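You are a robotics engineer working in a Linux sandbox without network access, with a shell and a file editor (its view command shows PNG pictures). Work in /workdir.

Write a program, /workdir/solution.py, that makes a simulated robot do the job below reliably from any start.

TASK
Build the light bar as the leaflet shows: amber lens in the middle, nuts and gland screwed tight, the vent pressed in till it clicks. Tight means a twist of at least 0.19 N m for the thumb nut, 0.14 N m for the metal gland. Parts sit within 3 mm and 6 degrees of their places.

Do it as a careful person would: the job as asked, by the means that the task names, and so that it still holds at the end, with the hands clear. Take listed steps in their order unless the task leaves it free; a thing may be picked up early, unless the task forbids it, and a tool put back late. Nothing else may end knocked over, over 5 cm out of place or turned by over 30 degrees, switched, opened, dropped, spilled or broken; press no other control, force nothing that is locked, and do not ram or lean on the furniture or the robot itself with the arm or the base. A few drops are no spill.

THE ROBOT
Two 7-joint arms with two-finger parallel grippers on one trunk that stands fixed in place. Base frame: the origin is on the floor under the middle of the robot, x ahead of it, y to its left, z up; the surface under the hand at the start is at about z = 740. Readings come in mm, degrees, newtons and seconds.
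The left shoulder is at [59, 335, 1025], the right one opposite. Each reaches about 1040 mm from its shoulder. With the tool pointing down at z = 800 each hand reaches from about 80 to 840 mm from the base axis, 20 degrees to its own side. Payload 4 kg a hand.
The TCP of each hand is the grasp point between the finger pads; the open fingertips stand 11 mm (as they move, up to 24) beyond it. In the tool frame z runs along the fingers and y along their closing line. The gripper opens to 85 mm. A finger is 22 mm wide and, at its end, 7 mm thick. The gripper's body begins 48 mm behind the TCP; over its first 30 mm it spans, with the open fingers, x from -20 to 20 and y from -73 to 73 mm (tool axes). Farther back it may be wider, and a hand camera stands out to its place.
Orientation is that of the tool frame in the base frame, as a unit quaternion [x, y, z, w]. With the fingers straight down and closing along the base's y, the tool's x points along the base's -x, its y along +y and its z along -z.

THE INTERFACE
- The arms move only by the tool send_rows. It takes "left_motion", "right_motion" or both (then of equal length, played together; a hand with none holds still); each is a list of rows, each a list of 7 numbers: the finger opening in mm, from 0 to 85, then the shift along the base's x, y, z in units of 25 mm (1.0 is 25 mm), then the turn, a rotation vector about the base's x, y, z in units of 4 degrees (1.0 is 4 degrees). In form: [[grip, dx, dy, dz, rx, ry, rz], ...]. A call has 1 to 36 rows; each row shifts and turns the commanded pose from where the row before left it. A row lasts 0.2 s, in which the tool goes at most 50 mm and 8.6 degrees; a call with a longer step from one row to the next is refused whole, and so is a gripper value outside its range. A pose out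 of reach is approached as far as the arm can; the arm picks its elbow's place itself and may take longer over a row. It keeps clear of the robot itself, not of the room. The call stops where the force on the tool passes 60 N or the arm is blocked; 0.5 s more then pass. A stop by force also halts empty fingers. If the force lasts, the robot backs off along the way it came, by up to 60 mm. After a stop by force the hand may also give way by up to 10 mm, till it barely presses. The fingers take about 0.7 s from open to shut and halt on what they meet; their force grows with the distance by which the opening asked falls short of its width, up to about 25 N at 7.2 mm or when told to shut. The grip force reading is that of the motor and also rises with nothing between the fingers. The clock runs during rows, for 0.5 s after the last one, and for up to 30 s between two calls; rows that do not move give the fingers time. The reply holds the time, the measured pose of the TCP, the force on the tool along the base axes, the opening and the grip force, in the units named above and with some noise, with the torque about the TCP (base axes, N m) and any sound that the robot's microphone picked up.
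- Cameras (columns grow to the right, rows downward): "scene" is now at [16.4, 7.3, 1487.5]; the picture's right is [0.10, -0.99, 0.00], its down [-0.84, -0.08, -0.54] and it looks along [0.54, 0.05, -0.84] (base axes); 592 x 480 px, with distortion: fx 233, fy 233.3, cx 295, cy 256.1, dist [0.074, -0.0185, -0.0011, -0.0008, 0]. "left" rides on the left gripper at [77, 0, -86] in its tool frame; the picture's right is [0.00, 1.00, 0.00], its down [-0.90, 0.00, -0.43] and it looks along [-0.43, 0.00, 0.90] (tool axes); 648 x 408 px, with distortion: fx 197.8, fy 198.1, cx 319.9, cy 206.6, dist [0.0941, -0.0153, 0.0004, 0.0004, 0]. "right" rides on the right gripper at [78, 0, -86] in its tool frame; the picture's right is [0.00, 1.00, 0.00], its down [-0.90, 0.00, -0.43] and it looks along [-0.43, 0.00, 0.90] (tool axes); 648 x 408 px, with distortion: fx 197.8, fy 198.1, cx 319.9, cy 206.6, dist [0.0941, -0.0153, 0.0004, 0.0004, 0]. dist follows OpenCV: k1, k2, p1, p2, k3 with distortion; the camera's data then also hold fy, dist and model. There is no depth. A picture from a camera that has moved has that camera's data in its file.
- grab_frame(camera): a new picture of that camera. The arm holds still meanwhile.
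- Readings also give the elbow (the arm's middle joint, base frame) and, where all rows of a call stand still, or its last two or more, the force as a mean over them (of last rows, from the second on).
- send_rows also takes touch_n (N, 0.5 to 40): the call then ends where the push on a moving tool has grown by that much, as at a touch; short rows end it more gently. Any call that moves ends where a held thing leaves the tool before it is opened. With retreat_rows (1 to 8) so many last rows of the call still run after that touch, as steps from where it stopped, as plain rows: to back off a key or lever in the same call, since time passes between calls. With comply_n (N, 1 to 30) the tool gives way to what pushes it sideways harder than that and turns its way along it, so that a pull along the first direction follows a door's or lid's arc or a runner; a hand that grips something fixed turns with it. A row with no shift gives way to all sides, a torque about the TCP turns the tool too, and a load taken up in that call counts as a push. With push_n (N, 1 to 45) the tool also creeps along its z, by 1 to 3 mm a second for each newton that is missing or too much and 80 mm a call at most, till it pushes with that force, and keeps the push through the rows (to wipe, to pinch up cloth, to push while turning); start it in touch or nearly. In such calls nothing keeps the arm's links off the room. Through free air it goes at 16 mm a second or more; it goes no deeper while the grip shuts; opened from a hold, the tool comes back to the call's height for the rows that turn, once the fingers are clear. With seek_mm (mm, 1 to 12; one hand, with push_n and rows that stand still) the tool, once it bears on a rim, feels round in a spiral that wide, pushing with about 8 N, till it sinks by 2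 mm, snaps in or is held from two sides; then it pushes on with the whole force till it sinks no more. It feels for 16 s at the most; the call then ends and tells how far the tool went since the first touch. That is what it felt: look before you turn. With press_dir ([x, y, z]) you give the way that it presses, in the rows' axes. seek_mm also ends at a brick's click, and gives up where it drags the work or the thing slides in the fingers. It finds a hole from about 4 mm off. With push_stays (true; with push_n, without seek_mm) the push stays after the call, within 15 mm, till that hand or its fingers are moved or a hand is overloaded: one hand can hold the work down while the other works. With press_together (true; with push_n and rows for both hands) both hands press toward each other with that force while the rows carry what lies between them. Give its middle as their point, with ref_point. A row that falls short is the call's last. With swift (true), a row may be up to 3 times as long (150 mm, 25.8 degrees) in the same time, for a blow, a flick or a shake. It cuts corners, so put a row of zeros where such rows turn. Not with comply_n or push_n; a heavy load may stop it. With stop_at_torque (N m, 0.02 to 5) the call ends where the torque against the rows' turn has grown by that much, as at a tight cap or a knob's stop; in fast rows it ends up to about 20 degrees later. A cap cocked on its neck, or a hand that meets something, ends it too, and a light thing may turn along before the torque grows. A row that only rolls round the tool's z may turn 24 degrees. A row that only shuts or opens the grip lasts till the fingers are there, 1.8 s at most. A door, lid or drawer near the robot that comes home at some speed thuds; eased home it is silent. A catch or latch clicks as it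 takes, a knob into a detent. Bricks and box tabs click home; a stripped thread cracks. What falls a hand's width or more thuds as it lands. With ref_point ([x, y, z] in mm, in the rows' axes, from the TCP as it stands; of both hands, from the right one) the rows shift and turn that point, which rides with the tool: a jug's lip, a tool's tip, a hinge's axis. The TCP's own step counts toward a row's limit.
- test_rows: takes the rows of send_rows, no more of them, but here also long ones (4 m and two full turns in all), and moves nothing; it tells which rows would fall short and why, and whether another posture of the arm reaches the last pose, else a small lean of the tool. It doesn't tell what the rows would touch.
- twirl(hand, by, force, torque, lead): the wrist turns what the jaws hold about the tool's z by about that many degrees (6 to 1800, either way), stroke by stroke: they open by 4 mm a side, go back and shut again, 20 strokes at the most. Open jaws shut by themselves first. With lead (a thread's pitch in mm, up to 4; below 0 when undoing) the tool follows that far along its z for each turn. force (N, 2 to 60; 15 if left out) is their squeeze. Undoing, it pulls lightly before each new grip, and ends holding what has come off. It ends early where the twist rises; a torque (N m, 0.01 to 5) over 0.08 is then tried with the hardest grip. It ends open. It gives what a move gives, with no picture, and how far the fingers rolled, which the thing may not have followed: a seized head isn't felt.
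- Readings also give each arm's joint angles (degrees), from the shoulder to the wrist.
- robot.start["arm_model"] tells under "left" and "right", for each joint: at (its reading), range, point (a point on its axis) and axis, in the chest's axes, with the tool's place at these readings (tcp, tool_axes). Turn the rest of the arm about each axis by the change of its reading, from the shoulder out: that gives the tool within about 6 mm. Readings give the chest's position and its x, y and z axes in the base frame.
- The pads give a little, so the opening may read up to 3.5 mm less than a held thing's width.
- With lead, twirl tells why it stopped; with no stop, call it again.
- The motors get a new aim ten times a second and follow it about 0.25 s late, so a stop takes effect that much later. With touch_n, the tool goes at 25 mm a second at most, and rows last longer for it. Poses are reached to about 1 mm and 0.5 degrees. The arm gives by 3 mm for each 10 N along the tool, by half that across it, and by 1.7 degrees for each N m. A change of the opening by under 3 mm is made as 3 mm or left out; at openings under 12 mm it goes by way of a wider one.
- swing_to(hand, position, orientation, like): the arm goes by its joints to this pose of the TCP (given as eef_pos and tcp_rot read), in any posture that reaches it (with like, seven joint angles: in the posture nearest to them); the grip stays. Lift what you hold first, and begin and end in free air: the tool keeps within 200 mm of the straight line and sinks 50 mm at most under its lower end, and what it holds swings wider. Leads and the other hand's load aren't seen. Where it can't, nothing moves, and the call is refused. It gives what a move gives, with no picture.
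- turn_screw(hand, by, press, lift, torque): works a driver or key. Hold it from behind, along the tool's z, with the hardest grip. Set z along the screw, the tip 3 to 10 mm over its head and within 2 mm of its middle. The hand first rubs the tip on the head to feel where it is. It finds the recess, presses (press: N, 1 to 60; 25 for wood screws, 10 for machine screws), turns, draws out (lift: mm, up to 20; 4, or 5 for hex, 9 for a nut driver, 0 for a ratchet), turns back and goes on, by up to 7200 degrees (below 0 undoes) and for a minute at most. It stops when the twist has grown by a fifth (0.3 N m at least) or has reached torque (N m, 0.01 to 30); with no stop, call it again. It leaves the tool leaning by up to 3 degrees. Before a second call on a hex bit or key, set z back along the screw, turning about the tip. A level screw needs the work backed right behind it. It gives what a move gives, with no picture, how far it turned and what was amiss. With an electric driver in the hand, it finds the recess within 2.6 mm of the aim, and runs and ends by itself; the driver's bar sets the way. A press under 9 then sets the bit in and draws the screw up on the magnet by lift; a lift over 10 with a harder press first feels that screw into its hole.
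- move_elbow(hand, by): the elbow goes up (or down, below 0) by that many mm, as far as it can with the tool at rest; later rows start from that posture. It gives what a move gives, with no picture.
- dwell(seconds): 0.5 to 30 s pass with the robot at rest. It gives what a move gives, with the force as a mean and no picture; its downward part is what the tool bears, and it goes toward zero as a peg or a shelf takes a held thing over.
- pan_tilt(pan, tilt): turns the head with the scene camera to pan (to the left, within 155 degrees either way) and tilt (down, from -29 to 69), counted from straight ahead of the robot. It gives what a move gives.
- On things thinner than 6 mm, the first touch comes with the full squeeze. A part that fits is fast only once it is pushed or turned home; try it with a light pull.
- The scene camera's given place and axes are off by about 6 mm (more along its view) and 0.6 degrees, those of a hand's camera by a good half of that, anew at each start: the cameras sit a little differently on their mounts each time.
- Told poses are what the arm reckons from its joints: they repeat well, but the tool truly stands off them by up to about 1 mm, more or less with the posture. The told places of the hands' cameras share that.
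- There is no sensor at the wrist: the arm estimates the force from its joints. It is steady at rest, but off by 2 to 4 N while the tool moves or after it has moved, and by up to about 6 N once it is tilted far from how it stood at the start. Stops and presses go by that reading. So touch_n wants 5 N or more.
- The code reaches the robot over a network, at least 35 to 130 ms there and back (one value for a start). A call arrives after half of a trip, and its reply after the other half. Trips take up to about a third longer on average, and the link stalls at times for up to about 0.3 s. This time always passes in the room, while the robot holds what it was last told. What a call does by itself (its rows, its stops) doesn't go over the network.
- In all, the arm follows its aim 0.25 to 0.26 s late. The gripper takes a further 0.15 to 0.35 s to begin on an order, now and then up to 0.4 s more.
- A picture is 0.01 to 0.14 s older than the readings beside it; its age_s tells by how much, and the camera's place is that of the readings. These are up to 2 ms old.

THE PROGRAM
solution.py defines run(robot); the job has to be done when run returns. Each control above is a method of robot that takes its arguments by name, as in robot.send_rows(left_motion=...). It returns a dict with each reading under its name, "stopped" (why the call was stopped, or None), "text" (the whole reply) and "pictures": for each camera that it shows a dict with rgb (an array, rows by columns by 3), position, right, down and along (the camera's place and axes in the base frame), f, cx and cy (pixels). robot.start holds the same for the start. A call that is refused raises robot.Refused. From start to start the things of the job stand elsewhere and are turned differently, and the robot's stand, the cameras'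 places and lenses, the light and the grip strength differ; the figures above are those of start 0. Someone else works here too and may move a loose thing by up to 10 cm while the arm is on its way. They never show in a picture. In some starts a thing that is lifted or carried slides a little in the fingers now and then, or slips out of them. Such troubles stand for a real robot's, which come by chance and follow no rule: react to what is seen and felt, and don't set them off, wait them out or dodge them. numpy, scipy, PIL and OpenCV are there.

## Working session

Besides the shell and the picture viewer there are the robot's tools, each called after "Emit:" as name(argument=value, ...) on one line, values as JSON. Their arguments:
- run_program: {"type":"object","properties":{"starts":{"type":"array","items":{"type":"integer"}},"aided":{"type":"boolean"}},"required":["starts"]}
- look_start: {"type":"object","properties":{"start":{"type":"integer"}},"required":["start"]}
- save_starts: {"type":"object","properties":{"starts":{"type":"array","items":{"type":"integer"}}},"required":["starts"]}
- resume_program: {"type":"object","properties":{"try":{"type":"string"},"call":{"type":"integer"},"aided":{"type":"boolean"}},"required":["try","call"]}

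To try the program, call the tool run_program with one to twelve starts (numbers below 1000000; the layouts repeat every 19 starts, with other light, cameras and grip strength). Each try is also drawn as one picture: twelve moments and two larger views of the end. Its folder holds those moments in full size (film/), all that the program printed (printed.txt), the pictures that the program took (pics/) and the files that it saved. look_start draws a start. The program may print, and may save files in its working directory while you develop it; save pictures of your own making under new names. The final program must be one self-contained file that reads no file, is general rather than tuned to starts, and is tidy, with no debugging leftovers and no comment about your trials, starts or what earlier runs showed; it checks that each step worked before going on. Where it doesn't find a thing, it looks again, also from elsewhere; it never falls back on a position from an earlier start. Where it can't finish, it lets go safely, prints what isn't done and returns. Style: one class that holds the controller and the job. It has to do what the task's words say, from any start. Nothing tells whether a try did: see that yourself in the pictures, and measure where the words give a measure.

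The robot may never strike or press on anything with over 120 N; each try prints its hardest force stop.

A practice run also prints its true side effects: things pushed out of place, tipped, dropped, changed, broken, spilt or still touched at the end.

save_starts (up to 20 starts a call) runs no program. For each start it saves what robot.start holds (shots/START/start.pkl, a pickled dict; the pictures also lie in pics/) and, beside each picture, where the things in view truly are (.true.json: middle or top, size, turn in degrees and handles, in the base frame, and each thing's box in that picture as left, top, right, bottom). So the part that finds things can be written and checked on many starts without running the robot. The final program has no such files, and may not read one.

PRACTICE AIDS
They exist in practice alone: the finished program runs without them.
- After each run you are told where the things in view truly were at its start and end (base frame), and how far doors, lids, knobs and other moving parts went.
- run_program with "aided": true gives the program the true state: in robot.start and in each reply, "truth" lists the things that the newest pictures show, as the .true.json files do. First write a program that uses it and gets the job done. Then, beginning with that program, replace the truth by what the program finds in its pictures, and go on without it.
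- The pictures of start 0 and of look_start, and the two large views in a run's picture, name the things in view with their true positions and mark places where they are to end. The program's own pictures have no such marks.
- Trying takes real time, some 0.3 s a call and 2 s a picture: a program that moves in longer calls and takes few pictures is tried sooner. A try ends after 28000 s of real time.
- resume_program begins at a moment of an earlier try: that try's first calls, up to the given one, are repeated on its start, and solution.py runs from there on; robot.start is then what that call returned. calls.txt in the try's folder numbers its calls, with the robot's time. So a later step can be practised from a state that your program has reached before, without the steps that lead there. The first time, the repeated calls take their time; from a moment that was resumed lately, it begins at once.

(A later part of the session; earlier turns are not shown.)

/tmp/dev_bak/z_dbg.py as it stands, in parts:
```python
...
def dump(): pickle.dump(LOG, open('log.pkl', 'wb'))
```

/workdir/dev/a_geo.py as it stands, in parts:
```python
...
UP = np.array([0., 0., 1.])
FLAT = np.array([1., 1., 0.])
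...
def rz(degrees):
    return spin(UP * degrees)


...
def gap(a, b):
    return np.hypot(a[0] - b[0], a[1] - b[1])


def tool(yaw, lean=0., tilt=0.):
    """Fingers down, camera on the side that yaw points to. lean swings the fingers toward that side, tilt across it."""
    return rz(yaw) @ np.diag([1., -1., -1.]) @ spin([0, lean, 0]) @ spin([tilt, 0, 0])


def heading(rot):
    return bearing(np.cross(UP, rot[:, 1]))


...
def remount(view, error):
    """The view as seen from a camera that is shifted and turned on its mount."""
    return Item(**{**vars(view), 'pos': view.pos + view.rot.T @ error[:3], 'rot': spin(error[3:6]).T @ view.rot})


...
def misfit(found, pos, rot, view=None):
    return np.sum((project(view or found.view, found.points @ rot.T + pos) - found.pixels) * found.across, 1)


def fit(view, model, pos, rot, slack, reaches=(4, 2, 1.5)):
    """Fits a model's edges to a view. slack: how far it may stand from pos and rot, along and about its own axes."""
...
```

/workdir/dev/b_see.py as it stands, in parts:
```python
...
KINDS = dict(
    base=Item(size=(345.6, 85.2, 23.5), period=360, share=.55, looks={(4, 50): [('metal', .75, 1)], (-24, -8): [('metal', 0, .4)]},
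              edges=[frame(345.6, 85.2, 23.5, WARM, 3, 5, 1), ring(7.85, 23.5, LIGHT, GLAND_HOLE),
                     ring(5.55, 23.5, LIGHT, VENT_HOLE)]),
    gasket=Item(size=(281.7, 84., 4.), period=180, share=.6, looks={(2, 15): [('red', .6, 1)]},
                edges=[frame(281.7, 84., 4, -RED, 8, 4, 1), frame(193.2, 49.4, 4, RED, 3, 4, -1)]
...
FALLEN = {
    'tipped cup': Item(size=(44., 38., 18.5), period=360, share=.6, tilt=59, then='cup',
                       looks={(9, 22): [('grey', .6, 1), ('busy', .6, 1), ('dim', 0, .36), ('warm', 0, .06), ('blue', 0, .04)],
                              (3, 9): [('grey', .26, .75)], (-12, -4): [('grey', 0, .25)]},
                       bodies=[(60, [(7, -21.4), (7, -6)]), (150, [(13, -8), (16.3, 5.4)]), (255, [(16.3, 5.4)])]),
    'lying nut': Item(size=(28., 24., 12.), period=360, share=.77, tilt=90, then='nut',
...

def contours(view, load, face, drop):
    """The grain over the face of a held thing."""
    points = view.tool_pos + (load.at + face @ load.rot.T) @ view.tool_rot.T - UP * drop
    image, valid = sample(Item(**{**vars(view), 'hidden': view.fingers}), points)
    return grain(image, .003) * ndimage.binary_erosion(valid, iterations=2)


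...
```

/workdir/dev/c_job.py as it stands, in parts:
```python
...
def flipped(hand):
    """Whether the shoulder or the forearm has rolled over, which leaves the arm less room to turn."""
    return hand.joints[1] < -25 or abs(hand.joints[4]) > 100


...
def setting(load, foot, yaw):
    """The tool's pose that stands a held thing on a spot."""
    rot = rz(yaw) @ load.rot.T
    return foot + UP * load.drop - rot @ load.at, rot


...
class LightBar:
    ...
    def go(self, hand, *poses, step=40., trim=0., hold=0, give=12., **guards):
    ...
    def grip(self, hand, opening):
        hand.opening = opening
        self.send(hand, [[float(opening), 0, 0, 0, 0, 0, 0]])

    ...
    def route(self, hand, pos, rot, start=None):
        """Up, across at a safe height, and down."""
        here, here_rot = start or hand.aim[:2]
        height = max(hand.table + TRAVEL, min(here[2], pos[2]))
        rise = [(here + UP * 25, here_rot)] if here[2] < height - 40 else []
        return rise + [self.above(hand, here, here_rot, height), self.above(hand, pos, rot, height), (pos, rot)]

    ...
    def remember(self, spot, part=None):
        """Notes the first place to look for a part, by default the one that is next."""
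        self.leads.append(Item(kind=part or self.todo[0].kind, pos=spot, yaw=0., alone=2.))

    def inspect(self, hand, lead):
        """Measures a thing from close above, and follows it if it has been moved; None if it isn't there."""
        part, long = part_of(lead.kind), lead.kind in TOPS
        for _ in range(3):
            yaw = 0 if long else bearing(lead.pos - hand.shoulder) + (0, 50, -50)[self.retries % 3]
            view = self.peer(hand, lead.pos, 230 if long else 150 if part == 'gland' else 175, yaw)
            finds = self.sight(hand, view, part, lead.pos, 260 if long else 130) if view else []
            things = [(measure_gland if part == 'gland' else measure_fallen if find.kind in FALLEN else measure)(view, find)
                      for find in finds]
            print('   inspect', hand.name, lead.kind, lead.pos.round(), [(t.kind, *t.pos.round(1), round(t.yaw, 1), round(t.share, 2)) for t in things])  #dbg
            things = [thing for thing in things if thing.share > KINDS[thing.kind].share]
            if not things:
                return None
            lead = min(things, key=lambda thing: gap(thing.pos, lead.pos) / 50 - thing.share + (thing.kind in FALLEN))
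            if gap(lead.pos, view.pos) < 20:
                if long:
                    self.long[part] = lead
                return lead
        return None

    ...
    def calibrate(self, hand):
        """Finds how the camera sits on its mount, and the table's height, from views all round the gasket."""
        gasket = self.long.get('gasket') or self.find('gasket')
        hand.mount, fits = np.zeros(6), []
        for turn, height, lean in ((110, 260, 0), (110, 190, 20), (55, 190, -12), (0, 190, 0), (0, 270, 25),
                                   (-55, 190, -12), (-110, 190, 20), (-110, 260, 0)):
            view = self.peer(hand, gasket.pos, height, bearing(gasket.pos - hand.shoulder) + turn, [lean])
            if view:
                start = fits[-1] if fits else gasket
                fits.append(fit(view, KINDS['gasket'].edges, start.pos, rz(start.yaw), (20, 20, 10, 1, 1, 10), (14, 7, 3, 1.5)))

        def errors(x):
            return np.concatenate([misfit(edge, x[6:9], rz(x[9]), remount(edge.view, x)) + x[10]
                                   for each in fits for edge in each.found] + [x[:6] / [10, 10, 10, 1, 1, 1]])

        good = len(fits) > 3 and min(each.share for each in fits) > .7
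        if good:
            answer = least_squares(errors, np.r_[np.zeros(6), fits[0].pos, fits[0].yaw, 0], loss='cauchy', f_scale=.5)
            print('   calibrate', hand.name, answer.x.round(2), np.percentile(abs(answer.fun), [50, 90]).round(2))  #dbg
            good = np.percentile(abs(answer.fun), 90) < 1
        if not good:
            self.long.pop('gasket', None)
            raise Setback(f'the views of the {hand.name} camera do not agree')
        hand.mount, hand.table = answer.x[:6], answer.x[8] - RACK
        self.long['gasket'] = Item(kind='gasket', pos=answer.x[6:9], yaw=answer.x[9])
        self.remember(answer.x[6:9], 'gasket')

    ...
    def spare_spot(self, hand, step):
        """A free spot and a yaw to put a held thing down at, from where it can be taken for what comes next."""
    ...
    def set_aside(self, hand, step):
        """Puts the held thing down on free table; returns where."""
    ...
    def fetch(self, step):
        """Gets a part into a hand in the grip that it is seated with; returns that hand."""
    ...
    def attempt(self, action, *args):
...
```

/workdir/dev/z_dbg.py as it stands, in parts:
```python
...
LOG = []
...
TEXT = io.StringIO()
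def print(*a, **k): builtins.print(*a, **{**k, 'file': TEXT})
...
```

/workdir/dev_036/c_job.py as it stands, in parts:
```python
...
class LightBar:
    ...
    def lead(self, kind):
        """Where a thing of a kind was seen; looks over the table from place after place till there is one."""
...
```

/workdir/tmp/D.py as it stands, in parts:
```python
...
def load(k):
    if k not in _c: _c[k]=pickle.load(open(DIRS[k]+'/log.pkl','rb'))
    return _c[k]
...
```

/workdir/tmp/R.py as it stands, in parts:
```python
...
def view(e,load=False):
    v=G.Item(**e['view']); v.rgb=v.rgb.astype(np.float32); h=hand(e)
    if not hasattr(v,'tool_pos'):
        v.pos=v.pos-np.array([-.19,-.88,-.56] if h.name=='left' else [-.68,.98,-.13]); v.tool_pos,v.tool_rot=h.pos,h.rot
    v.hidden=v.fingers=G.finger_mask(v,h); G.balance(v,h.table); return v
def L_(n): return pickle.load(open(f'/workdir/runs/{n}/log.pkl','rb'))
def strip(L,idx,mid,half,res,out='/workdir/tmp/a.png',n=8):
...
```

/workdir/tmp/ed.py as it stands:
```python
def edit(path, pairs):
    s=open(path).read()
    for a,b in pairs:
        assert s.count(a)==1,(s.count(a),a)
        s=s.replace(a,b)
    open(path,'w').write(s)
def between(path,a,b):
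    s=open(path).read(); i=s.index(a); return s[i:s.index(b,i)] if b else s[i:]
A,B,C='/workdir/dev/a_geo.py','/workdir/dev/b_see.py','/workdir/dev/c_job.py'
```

View /workdir/tmp/a.png

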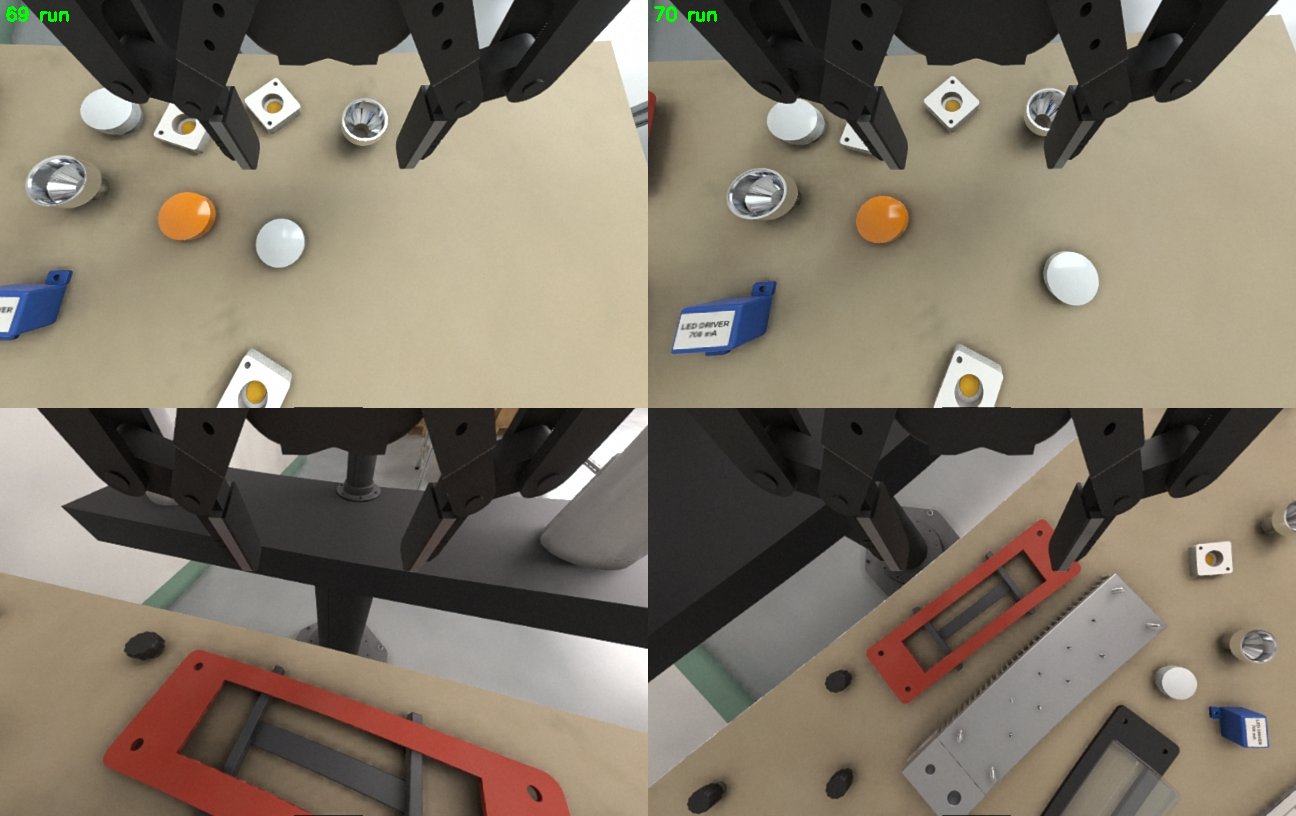

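```bash
cd /workdir/tmp; cat > t53.py <<'E'
from R import *
globals().update({k:v for k,v in vars(G).items() if not k.startswith('__') and k not in('view','hand','log')})
L=L_('037_start11')
for idx in (range(1,9),range(10,18)):
    fits=[]
    for i in idx: fits.append(fit(view(L[i]),KINDS['gasket'].edges,np.array([389,53,752.]),rz(87),(20,20,10,1,1,10),(14,7,3,1.5)))
    def errors(x): return np.concatenate([misfit(edge,x[6:9],rz(x[9]),remount(edge.view,x))+x[10] for each in fits for edge in each.found]+[x[:6]/[10,10,10,1,1,1]])
    x=least_squares(errors,np.r_[np.zeros(6),fits[0].pos,fits[0].yaw,0],loss='cauchy',f_scale=.5).x; print(x)
    for i,each in zip(idx,fits):
        v=remount(each.found[0].view,x); f=fit(v,KINDS['gasket'].edges,x[6:9],rz(x[9]),(20,20,10,1,1,10),(4,2,1.5)); h=L[i]['hand']
        print(i,(f.pos-x[6:9]).round(1),round(f.yaw-x[9],2),np.round(h['joints']),(h['pos']-h['aim'][0]).round(1))
E
python3 t53.py
```

```text
[  1.58  -1.04  -1.96   0.05   0.24  -0.47 388.2   54.7  752.33  87.65  -0.02]
1 [-0.2 -0.2  0.6] -0.04 [  48.   28.    0.   96.   -0.   56. -118.] [ 0.8 -0.2 -0.1]
2 [ 0.1 -1.2  0.1] 0.0 [  60.   42.    8.   95.   13.   56. -132.] [ 0.3 -0.  -1.3]
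3 [-0.1 -0.6  0.1] 0.03 [ 27.  30. -22. 108.   0.  49. -62.] [ 0.3 -0.1 -0.9]
4 [ 0.3  0.3 -0.1] 0.07 [ 17.  27. -29. 120.  21.  37. -21.] [ 0.1  0.8 -1.3]
5 [ 0.3  0.5 -0.4] 0.09 [ 20.  13. -22. 133.  29.  11. -28.] [ 0.   0.5 -0.9]
6 [-0.  -0.3  0.2] 0.07 [  7.  36. -43. 108.  39.  60.  24.] [-0.2 -0.5 -1. ]
7 [0.2 0.4 0.4] -0.08 [-10.  61. -64.  93.  38.  65.  90.] [ 0.8 -0.3 -1.2]
8 [-1.3  0.1  0.5] 0.05 [ -7.  45. -65.  94.  43.  69.  82.] [ 0.4 -0.2 -0.5]
[  1.82  -1.99  -1.49  -0.09   0.06  -0.32 388.56  54.06 751.92  87.4    0.01]
10 [ 0.4 -4.6  3.6] -0.41 [-91. -58. -90.  94. -58.  88. -66.] [ 1.3  0.1 -0.4]
11 [ 0.1 -0.8  0.1] -0.01 [  80.   46.   40.   95.  -12.   56. -110.] [ 1.2  0.2 -0.5]
12 [-0.3 -0.5 -0.2] -0.02 [ 52.  28.  13. 110. -20.  51. -41.] [-0.1  1.1  0. ]
13 [ 0.2  0.2 -0.3] 0.06 [ 43.  23.   5. 122.  -4.  35.   5.] [-0.   0.6  0.3]
14 [ 0.2  0.8 -0.4] 0.1 [ 40.  11.   2. 134.  -6.  10.   7.] [0.7 0.6 0.4]
15 [ 0.1  0.  -0.2] 0.08 [ 31.  28.  -6. 109.  17.  50.  46.] [-0.2  0.2  0.1]
16 [ 0.1 -0.1  0.2] -0.01 [  3.  47. -33.  93.   8.  56. 115.] [ 0.5 -0.4 -0.4]
17 [-1.  -0.1  0.4] 0.05 [ 11.  32. -29.  94.  17.  59. 104.] [ 0.8 -0.2 -0.2]
```

```bash
cd /workdir/tmp; python3 - <<'E'
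from ed import *
edit(C,[
("            if view:\n                start = fits","            if view and not flipped(hand):\n                start = fits"),
("np.percentile(abs(answer.fun), 90) < 1\n","np.percentile(abs(answer.fun), 90) < 1.4\n"),
(between(C,"            things = [(measure_gland if part","            if not things:\n                return None"),
'''            things = (measured(view, [find for find in finds if find.kind == part])
                      or measured(view, [find for find in finds if find.kind != part]))
            print('   inspect', hand.name, lead.kind, lead.pos.round(), [f.kind for f in finds], [(t.kind, *t.pos.round(1), round(t.yaw, 1), round(t.share, 2)) for t in things])  #dbg
'''),
(" / 50 - thing.share + (thing.kind in FALLEN))"," / 50 - thing.share)"),
])
edit(B,[("def contours(",'''def measured(view, finds):
    """The poses of those finds that are what they seemed to be."""
    things = [(measure_gland if find.kind == 'gland' else measure_fallen if find.kind in FALLEN else measure)(view, find)
              for find in finds]
    return [thing for thing in things if thing.share > KINDS[thing.kind].share]


def contours(''')])
E
cd ..; cat > dev/z_drop.py <<'E'

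def run(robot):
    rng = np.random.default_rng(int(robot.start['left_eef_pos'][0] * 10))
    try:
        job = LightBar(robot)
        all(job.attempt(action, hand) for action in (job.park, job.calibrate) for hand in job.hands); job.attempt(job.find_base)
        robot.pan_tilt(pan=150, tilt=-20); robot.grab_frame(camera='scene')
        one = {s.kind: s for s in job.todo}
        job.todo = [one[k] for k in KINDS_TO_DROP]
        def trial(step, drop):
            hand = job.fetch(step)
            print('FETCHED', step.kind, round(job.clock), [(t['centre'], t['tilt']) for t in job.reply.get('truth') or [] if 'centre' in t and gap(t['centre'], hand.pos) < 25])
            if not drop or step.kind == 'gasket':
                job.set_aside(hand, step); return
            spot, yaw = job.spare_spot(hand, step)
            pos, rot = setting(hand.load, spot, yaw)
            rot = tool(heading(rot), rng.uniform(10, 35), rng.uniform(-25, 25))
            job.go(hand, *job.route(hand, pos * FLAT + UP * (hand.table + 95), rot), hold=1)
            job.grip(hand, hand.load.width + 10); hand.load = None
            job.leads = [l for l in job.leads if l.kind != step.kind]; job.remember(hand.pos)
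            print('DROP', step.kind, spot.round())
        while job.todo:
            step = job.todo[0]
            print('STEP', step.kind, round(job.clock))
            ok = job.attempt(trial, step, len(job.todo) > 1 and job.todo[1] is step)
            if not ok: print('Not done', step.kind)
            job.todo.pop(0)
    except Exception: print(traceback.format_exc())
    finally:
        pickle.dump(LOG, open('log.pkl', 'wb')); open('dev.txt', 'w').write(TEXT.getvalue())
KINDS_TO_DROP = ['cup'] * 3 + ['nut'] * 4 + ['vent'] * 3 + ['gland'] + ['gasket'] * 2
E
cat dev/a_geo.py dev/b_see.py dev/c_job.py dev/z_dbg.py dev/z_drop.py > solution.py; python3 -m pyflakes solution.py 2>/dev/null | head; python3 -c "import solution"
```

```text
(no output)
```

Emit:
run_program(starts=[18,2,8,17,22,25], aided=true)

```text
start 18: the program ran to its end; ended at 946 s after 691 calls; force stops 0; side effects: lb gasket is still touched; picture: runs/038_start18/film.png
truly, at the start (base frame, mm): finned lamp base middle [598.0, -37.0, 759.0], turned -90.0 degrees; potted driver middle [555.0, 462.0, 751.0], turned 86.0 degrees; led module middle [439.0, 332.0, 744.0], turned 138.0 degrees; reflector cup middle [353.0, 240.0, 752.0], turned -117.0 degrees; flood lens middle [592.0, 379.0, 749.0], turned 29.0 degrees; led module middle [494.0, 242.0, 744.0], turned -87.0 degrees; reflector cup middle [604.0, 266.0, 752.0], turned 174.0 degrees; amber lens middle [676.0, 278.0, 749.0], turned 75.0 degrees; led module middle [679.0, 185.0, 744.0], turned 107.0 degrees; reflector cup middle [518.0, 335.0, 752.0], turned -10.0 degrees; flood lens middle [403.0, 166.0, 749.0], turned -78.0 degrees; lamp gasket middle [475.0, -65.0, 754.0], turned -85.0 degrees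; lamp hood middle [732.0, -124.0, 761.0], turned -87.0 degrees; thumb nut middle [645.0, -457.0, 749.0], turned -96.0 degrees; thumb nut middle [431.0, -261.0, 749.0], turned 88.0 degrees; thumb nut middle [693.0, -450.0, 749.0], turned 104.0 degrees
truly, at the end (base frame, mm): finned lamp base middle [598.0, -37.0, 759.0], turned -90.0 degrees; potted driver middle [555.0, 462.0, 751.0], turned 86.0 degrees; flood lens middle [592.0, 379.0, 749.0], turned 29.0 degrees; amber lens middle [676.0, 278.0, 749.0], turned 75.0 degrees; lamp gasket middle [704.0, 424.0, 778.0], turned -60.0 degrees; thumb nut middle [431.0, -261.0, 749.0], turned 88.0 degrees; thumb nut middle [656.0, 520.0, 749.0], turned -90.0 degrees; thumb nut middle [444.0, -327.0, 749.0], turned 95.0 degrees; metal gland middle [536.0, -513.0, 756.0], turned -133.0 degrees; breather vent middle [440.0, -488.0, 750.0], turned 123.0 degrees

start 2: the program ran to its end; ended at 969 s after 612 calls; force stops 0; side effects: lb gasket is still touched; picture: runs/038_start2/film.png
truly, at the start (base frame, mm): finned lamp base middle [573.0, -106.0, 759.0], turned -84.0 degrees; potted driver middle [681.0, 202.0, 751.0], turned 68.0 degrees; led module middle [466.0, 363.0, 744.0], turned 151.0 degrees; reflector cup middle [648.0, 128.0, 752.0], turned 37.0 degrees; flood lens middle [676.0, 340.0, 749.0], turned 177.0 degrees; led module middle [421.0, 210.0, 744.0], turned -113.0 degrees; reflector cup middle [754.0, 157.0, 752.0], turned 43.0 degrees; amber lens middle [492.0, 179.0, 749.0], turned -171.0 degrees; led module middle [469.0, 291.0, 744.0], turned 180.0 degrees; reflector cup middle [378.0, 85.0, 752.0], turned -93.0 degrees; flood lens middle [579.0, 128.0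, 749.0], turned 87.0 degrees; lamp gasket middle [425.0, -137.0, 754.0], turned -92.0 degrees; lamp hood middle [695.0, -107.0, 761.0], turned -90.0 degrees; thumb nut middle [507.0, -538.0, 749.0], turned 108.0 degrees; thumb nut middle [393.0, -433.0, 749.0], turned 88.0 degrees; thumb nut middle [444.0, -353.0, 749.0], turned 142.0 degrees
truly, at the end (base frame, mm): finned lamp base middle [573.0, -106.0, 759.0], turned -84.0 degrees; potted driver middle [681.0, 202.0, 751.0], turned 68.0 degrees; led module middle [466.0, 363.0, 744.0], turned 151.0 degrees; reflector cup middle [648.0, 128.0, 752.0], turned 37.0 degrees; flood lens middle [676.0, 340.0, 749.0], turned 177.0 degrees; led module middle [421.0, 210.0, 744.0], turned -113.0 degrees; reflector cup middle [584.0, 304.0, 753.0], turned 53.0 degrees; amber lens middle [492.0, 179.0, 749.0], turned -171.0 degrees; led module middle [469.0, 291.0, 744.0], turned 180.0 degrees; reflector cup middle [378.0, 85.0, 752.0], turned -93.0 degrees; flood lens middle [579.0, 128.0, 749.0], turned 87.0 degrees; lamp gasket middle [511.0, -391.0, 981.0], turned 130.0 degrees; lamp hood middle [695.0, -107.0, 761.0], turned -90.0 degrees; thumb nut middle [487.0, -608.0, 749.0], turned -150.0 degrees; thumb nut middle [444.0, -353.0, 749.0], turned 142.0 degrees; thumb nut middle [700.0, -335.0, 749.0], turned -85.0 degrees

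start 8: the program ran to its end; ended at 991 s after 723 calls; force stops 0; side effects: lb gasket is still touched; picture: runs/038_start8/film.png
truly, at the start (base frame, mm): finned lamp base middle [600.0, -9.0, 759.0], turned -88.0 degrees; potted driver middle [484.0, 525.0, 751.0], turned 160.0 degrees; led module middle [410.0, 419.0, 744.0], turned 164.0 degrees; reflector cup middle [634.0, 397.0, 752.0], turned 60.0 degrees; flood lens middle [612.0, 497.0, 749.0], turned -99.0 degrees; led module middle [615.0, 269.0, 744.0], turned -18.0 degrees; reflector cup middle [603.0, 333.0, 752.0], turned -105.0 degrees; amber lens middle [491.0, 386.0, 749.0], turned -1.0 degrees; led module middle [476.0, 205.0, 744.0], turned -99.0 degrees; reflector cup middle [781.0, 279.0, 752.0], turned 149.0 degrees; flood lens middle [448.0, 276.0, 749.0], turned -105.0 degrees; lamp gasket middle [482.0, -10.0, 754.0], turned -90.0 degrees; lamp hood middle [707.0, 19.0, 761.0], turned -90.0 degrees; thumb nut middle [456.0, -306.0, 749.0], turned 171.0 degrees; thumb nut middle [708.0, -192.0, 749.0], turned -127.0 degrees; thumb nut middle [377.0, -38.0, 749.0], turned 82.0 degrees
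truly, at the end (base frame, mm): finned lamp base middle [600.0, -9.0, 759.0], turned -88.0 degrees; potted driver middle [484.0, 525.0, 751.0], turned 160.0 degrees; reflector cup middle [634.0, 397.0, 752.0], turned 60.0 degrees; flood lens middle [612.0, 497.0, 749.0], turned -99.0 degrees; led module middle [615.0, 269.0, 744.0], turned -18.0 degrees; reflector cup middle [603.0, 333.0, 752.0], turned -105.0 degrees; amber lens middle [491.0, 386.0, 749.0], turned -1.0 degrees; led module middle [476.0, 205.0, 744.0], turned -99.0 degrees; reflector cup middle [546.0, 565.0, 753.0], turned 105.0 degrees; lamp gasket middle [558.0, -607.0, 767.0], turned 180.0 degrees; lamp hood middle [707.0, 19.0, 761.0], turned -90.0 degrees; thumb nut middle [624.0, 694.0, 749.0], turned 151.0 degrees; thumb nut middle [631.0, 592.0, 749.0], turned 135.0 degrees; metal gland middle [607.0, -440.0, 756.0], turned 98.0 degrees; breather vent middle [440.0, -391.0, 750.0], turned 27.0 degrees

start 17: the program ran to its end; ended at 923 s after 629 calls; force stops 0; side effects: lb gasket is still touched; picture: runs/038_start17/film.png
truly, at the start (base frame, mm): finned lamp base middle [615.0, -21.0, 759.0], turned -87.0 degrees; potted driver middle [722.0, 205.0, 751.0], turned -80.0 degrees; led module middle [564.0, 425.0, 744.0], turned -121.0 degrees; reflector cup middle [485.0, 351.0, 752.0], turned -97.0 degrees; flood lens middle [589.0, 314.0, 749.0], turned -77.0 degrees; led module middle [474.0, 244.0, 744.0], turned 56.0 degrees; reflector cup middle [596.0, 521.0, 752.0], turned -159.0 degrees; amber lens middle [744.0, 455.0, 749.0], turned -123.0 degrees; led module middle [762.0, 311.0, 744.0], turned -93.0 degrees; reflector cup middle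 [653.0, 233.0, 752.0], turned 176.0 degrees; flood lens middle [582.0, 242.0, 749.0], turned -109.0 degrees; lamp gasket middle [477.0, 40.0, 754.0], turned -87.0 degrees; lamp hood middle [764.0, -7.0, 761.0], turned 104.0 degrees; thumb nut middle [884.0, -229.0, 749.0], turned 161.0 degrees; thumb nut middle [592.0, -350.0, 749.0], turned -13.0 degrees; thumb nut middle [717.0, -393.0, 749.0], turned 95.0 degrees
truly, at the end (base frame, mm): finned lamp base middle [615.0, -21.0, 759.0], turned -87.0 degrees; led module middle [564.0, 425.0, 744.0], turned -121.0 degrees; reflector cup middle [596.0, 521.0, 752.0], turned -159.0 degrees; amber lens middle [744.0, 455.0, 749.0], turned -123.0 degrees; lamp gasket middle [727.0, 568.0, 767.0], turned -30.0 degrees; thumb nut middle [541.0, -411.0, 749.0], turned 179.0 degrees; breather vent middle [535.0, -513.0, 750.0], turned -3.0 degrees

start 22: the program ran to its end; ended at 901 s after 630 calls; force stops 0; side effects: lb gasket is still touched; picture: runs/038_start22/film.png
truly, at the start (base frame, mm): finned lamp base middle [631.0, -92.0, 759.0], turned -84.0 degrees; potted driver middle [780.0, 151.0, 751.0], turned 113.0 degrees; led module middle [494.0, 163.0, 744.0], turned 169.0 degrees; reflector cup middle [483.0, 247.0, 752.0], turned -52.0 degrees; flood lens middle [630.0, 280.0, 749.0], turned -140.0 degrees; led module middle [498.0, 343.0, 744.0], turned 79.0 degrees; reflector cup middle [656.0, 383.0, 752.0], turned -68.0 degrees; amber lens middle [811.0, 251.0, 749.0], turned 157.0 degrees; led module middle [485.0, 93.0, 744.0], turned 135.0 degrees; reflector cup middle [631.0, 209.0, 752.0], turned 39.0 degrees; flood lens middle [636.0, 137.0, 749.0],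 turned -60.0 degrees; lamp gasket middle [492.0, -164.0, 754.0], turned -87.0 degrees; lamp hood middle [775.0, -66.0, 761.0], turned -92.0 degrees; thumb nut middle [445.0, -398.0, 749.0], turned 151.0 degrees; thumb nut middle [750.0, -310.0, 749.0], turned -49.0 degrees; thumb nut middle [496.0, -347.0, 749.0], turned -105.0 degrees
truly, at the end (base frame, mm): led module middle [494.0, 163.0, 744.0], turned 169.0 degrees; reflector cup middle [637.0, -534.0, 753.0], turned -151.0 degrees; led module middle [498.0, 343.0, 744.0], turned 79.0 degrees; reflector cup middle [553.0, 215.0, 755.0], turned -73.0 degrees; led module middle [485.0, 93.0, 744.0], turned 135.0 degrees; reflector cup middle [531.0, 280.0, 754.0], turned 107.0 degrees; lamp gasket middle [753.0, -513.0, 767.0], turned 90.0 degrees; thumb nut middle [603.0, -538.0, 751.0], turned -94.0 degrees; fittings block middle [650.0, -390.0, 747.0], turned -90.0 degrees; leaflet middle [982.0, -145.0, 873.0], turned -87.0 degrees

start 25: the program ran to its end; ended at 857 s after 581 calls; force stops 0; side effects: lb gasket is still touched; picture: runs/038_start25/film.png
truly, at the start (base frame, mm): finned lamp base middle [637.0, -51.0, 759.0], turned -89.0 degrees; potted driver middle [790.0, 219.0, 751.0], turned -110.0 degrees; led module middle [528.0, 420.0, 744.0], turned 126.0 degrees; reflector cup middle [512.0, 108.0, 752.0], turned -98.0 degrees; flood lens middle [559.0, 207.0, 749.0], turned -96.0 degrees; led module middle [455.0, 342.0, 744.0], turned -129.0 degrees; reflector cup middle [526.0, 320.0, 752.0], turned 40.0 degrees; amber lens middle [694.0, 401.0, 749.0], turned 170.0 degrees; led module middle [683.0, 180.0, 744.0], turned -116.0 degrees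; reflector cup middle [716.0, 269.0, 752.0], turned -39.0 degrees; flood lens middle [834.0, 147.0, 749.0], turned -159.0 degrees; lamp gasket middle [504.0, -93.0, 754.0], turned -88.0 degrees; lamp hood middle [799.0, -82.0, 761.0], turned -96.0 degrees; thumb nut middle [536.0, -266.0, 749.0], turned 92.0 degrees; thumb nut middle [500.0, -380.0, 749.0], turned 36.0 degrees; thumb nut middle [419.0, -139.0, 749.0], turned 80.0 degrees
truly, at the end (base frame, mm): finned lamp base middle [637.0, -51.0, 759.0], turned -89.0 degrees; potted driver middle [790.0, 219.0, 751.0], turned -110.0 degrees; led module middle [528.0, 420.0, 744.0], turned 126.0 degrees; flood lens middle [559.0, 207.0, 749.0], turned -96.0 degrees; led module middle [455.0, 342.0, 744.0], turned -129.0 degrees; reflector cup middle [526.0, 320.0, 752.0], turned 40.0 degrees; amber lens middle [694.0, 402.0, 749.0], turned 170.0 degrees; led module middle [683.0, 180.0, 744.0], turned -116.0 degrees; flood lens middle [834.0, 147.0, 749.0], turned -159.0 degrees; lamp gasket middle [364.0, -291.0, 981.0], turned -110.0 degrees; lamp hood middle [799.0, -82.0, 761.0], turned -96.0 degrees; thumb nut middle [536.0, -266.0, 749.0], turned 92.0 degrees; thumb nut middle [632.0, 304.0, 749.0], turned 126.0 degrees; thumb nut middle [419.0, -139.0, 749.0], turned 80.0 degrees; thumb nut middle [690.0, 372.0, 752.0], turned -74.0 degrees; metal gland middle [559.0, -440.0, 756.0], turned -105.0 degrees
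```

```bash
cd /workdir; cat > tmp/dsum.py <<'E'
import re,sys,glob
for f in sorted(glob.glob(f'/workdir/runs/{sys.argv[1]}_start*/dev.txt')):
    print('==',f.split('/')[-2]); line=''
    for l in open(f):
        if l.startswith('STEP'): print(line); line=l.split()[1]+':'
        elif m:=re.search(r'\[(\d+) take:held\]',l): line+=f' #{m[1]}'
        if m:=re.search(r'took (.*?) err.*width (\S+)',l): line+=f' {m[1].split()[0]}({m[2]})'
        if m:=re.search(r'grasp \w+ \S+ z .* False',l): line+=' (re)'
        if m:=re.search(r'set down at \[(.*)\]',l): line+=f' v{m[1].split()[-1]}'
        if m:=re.search(r'FETCHED \w+ \d+ (.*)',l): line+=' OK'+''.join(re.findall(r'\], (\d+)\)',m[1]))
        if m:=re.search(r'Setback: (.*)',l): line+=' !'+m[1][:45]
        if 'Not done' in l or 'Error' in l: line+=' '+l.strip()[:80]
        if n:=l.count('survey]'): line+=f' s{n}'
    print(line)
E
python3 tmp/dsum.py 038 | cut -c1-330
```

```text
== 038_start17
 s1 s6
cup: cup(37.6) #27 OK0
cup: cup(37.2) #30 OK0
cup: cup(37.2) #33 OK0 v-0.
nut: (re) nut(24.4) #37 v0.4 nut(24.8) #41 OK0
nut: upturned(24.8) #43 v0.7 lying(24.0) #46 v-0.8 nut(24.8) #50 OK0
nut: upturned(24.8) #53 v0.2 lying(24.0) #56 v-0.3 nut(24.0) #60 OK0
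nut: nut(24.8) #63 OK0 v0.1
vent: vent(18.0) #67 OK0
vent: vent(17.6) #70 OK0
vent: vent(18.0) #73 OK0 v-0.3
gland: (re) lying(23.6) #76 v-0. lying(23.2) #79 v-0.1 gland(22.8) #83 OK0 v0.
gasket: gasket(83.6) #87 OK00 !no room to put the gasket down !no room to put the gasket down !no room to put the gasket down !no room to put the gasket down !no room to put the gasket down !no room to put the gasket down !no room to put the gasket down !no room to put the gasket down Not done gasket
gasket: s13 !no gasket in sight s1 v7.3 gasket(84.0) #106 OK0 !no room to put the gasket down !no room to put the gasket down !no room to put the gasket down !no room to put the gasket down !no room to put the gasket down !no room to put the gasket down !no room to put the gasket down Not done gasket
== 038_start18
 s1 s6
cup: cup(37.1) #27 OK0
cup: cup(37.4) #30 OK0
cup: cup(37.4) #33 OK0 v0.2
nut: (re) nut(24.8) #37 v0. nut(24.1) #41 OK0
nut: (re) lying(24.5) #44 v0.1 lying(24.5) #47 v0.1 nut(24.8) #51 OK0
nut: (re) lying(24.1) #54 v-0.1 lying(24.1) #57 v0.7 nut(24.8) #61 OK1
nut: upturned(24.8) #64 v0.9 lying(24.1) #67 v0.5 nut(24.8) #71 OK0 v-0.2
vent: vent(18.0) #75 OK0
vent: vent(18.0) #78 OK0
vent: lying(18.0) #81 v1.1 vent(18.0) #85 OK0 v-0.
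gland: (re) lying(23.8) #88 v0.1 lying(23.0) #91 v1. gland(23.0) #95 OK0 v0.
gasket: !the right hand was stopped: stopped in row 8  gasket(83.5) #102 OK00 v10.6
gasket: gasket(83.9) #106 OK5 !no room to put the gasket down !no room to put the gasket down !no room to put the gasket down !no room to put the gasket down !no room to put the gasket down !no room to put the gasket down !no room to put the gasket down !no room to put the gasket down Not done gasket
== 038_start2
 s1 s6
cup: cup(38.0) #27 OK0
cup: cup(38.0) #30 OK1
cup: cup(37.5) #33 OK0 v-0.2
nut: nut(24.5) #37 OK0
nut: upturned(24.0) #40 !the right hand was stopped: stopped in row 19 upturned(24.5) #43 v-0.1 lying(24.0) #46 v4.5 nut(24.0) #50 OK0
nut: lying(24.5) #53 v0.9 nut(24.8) #57 OK0
nut: lying(24.0) #60 v1.4 nut(24.8) #64 OK0 v-0.1
vent: vent(17.5) #68 OK1
vent: vent(18.0) #71 OK0
vent: vent(18.0) #74 OK0 v-0.2
gland: (re) lying(23.5) #77 v-0.2 lying(23.2) #80 !the right hand was stopped: stopped in row 5  lying(23.5) #83 v-0.2 gland(23.2) #87 OK0 v-0.1
gasket: gasket(84.0) #91 OK00 !no room to put the gasket down !no room to put the gasket down !no room to put the gasket down !no room to put the gasket down !no room to put the gasket down !no room to put the gasket down !no room to put the gasket down !no room to put the gasket down Not done gasket
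gasket: !no gasket in sight s14 !no room to put the gasket down !no room to put the gasket down !no room to put the gasket down !no room to put the gasket down !no room to put the gasket down !no room to put the gasket down !no room to put the gasket down Not done gasket
== 038_start22
 s1 s5 s1
cup: cup(37.5) #27 OK0
cup: cup(37.2) #31 OK0
cup: (re) tipped(38.1) #34 v0.2 cup(37.5) #40 OK0 v0.2
nut: nut(23.9) #44 OK0
nut: s1 nut(24.8) #49 OK0
nut: upturned(24.8) #52 v0.7 lying(23.9) #55 v0.2 nut(23.9) #59 OK0
nut: (re) lying(23.9) #61 v0.1 lying(23.9) #64 v0.5 nut(23.9) #68 OK0 v0.
vent: (re) vent(18.0) #72 v6.5 vent(18.0) #76 OK0
vent: lying(18.0) #79 v0.7 vent(17.7) #83 OK1
vent: vent(18.0) #86 OK0 v0.1
gland: lying(23.6) #89 v0.8 gland(23.6) #93 OK2 v0.
gasket: gasket(84.0) #97 OK00 v6.7
gasket: gasket(84.0) #101 OK0 !no room to put the gasket down !no room to put the gasket down !no room to put the gasket down !no room to put the gasket down !no room to put the gasket down !no room to put the gasket down !no room to put the gasket down !no room to put the gasket down Not done gasket
== 038_start25
 s1 s6
cup: cup(37.6) #27 OK0
cup: tipped(37.6) #30 v0.9 cup(38.0) #34 OK0
cup: cup(36.8) #37 OK0 v-0.2
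nut: (re) nut(24.4) #41 v-0.1 nut(24.4) #45 OK0
nut: nut(25.2) #48 OK55
nut: (re) lying(25.2) #51 v-0.2 lying(24.4) #54 v0. nut(24.8) #58 OK0
nut: s1 (re) nut(24.8) #64 v0.1 nut(24.8) #68 OK0 v0.
vent: vent(17.6) #72 OK0
vent: vent(17.6) #75 OK0
vent: vent(18.1) #78 OK0 v0.2
gland: lying(23.5) #81 v1.6 gland(22.9) #85 OK0 v-0.
gasket: gasket(84.0) #89 OK00 !no room to put the gasket down !no room to put the gasket down !no room to put the gasket down !no room to put the gasket down !no room to put the gasket down !no room to put the gasket down !no room to put the gasket down !no room to put the gasket down Not done gasket
gasket: !no gasket in sight s14 !no room to put the gasket down !no room to put the gasket down !no room to put the gasket down !no room to put the gasket down !no room to put the gasket down !no room to put the gasket down !no room to put the gasket down Not done gasket
== 038_start8
 s1 s6
cup: cup(38.0) #27 OK0
cup: (re) tipped(37.7) #30 v-0.5 tipped(37.1) #33 !the left hand was stopped: stopped in row 6 ( tipped(37.1) #37 v0.2 cup(37.1) #41 OK0
cup: cup(37.7) #44 OK0 v-0.2
nut: (re) nut(24.9) #48 v0. nut(24.1) #52 OK0
nut: (re) lying(24.1) #55 v0. lying(24.1) #58 v-0.9 nut(24.9) #62 OK0
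nut: s1 (re) nut(24.9) #67 v0.1 nut(24.9) #71 OK0
nut: upturned(24.9) #74 v-0.9 lying(24.4) #77 v-1.7 nut(24.1) #81 !the left hand was stopped: stopped in row 4 ( nut(24.1) #84 OK0 v3.3
vent: vent(17.7) #88 OK0
vent: vent(17.7) #91 OK0
vent: vent(18.0) #94 OK0 v-0.3
gland: (re) lying(23.5) #97 v-0.3 lying(23.5) #100 v0.5 gland(23.2) #104 OK0 v-0.1
gasket: gasket(84.1) #108 OK00 v6.8
gasket: gasket(84.1) #112 OK0 !no room to put the gasket down !no room to put the gasket down !no room to put the gasket down !no room to put the gasket down !no room to put the gasket down !no room to put the gasket down !no room to put the gasket down !no room to put the gasket down Not done gasket
```

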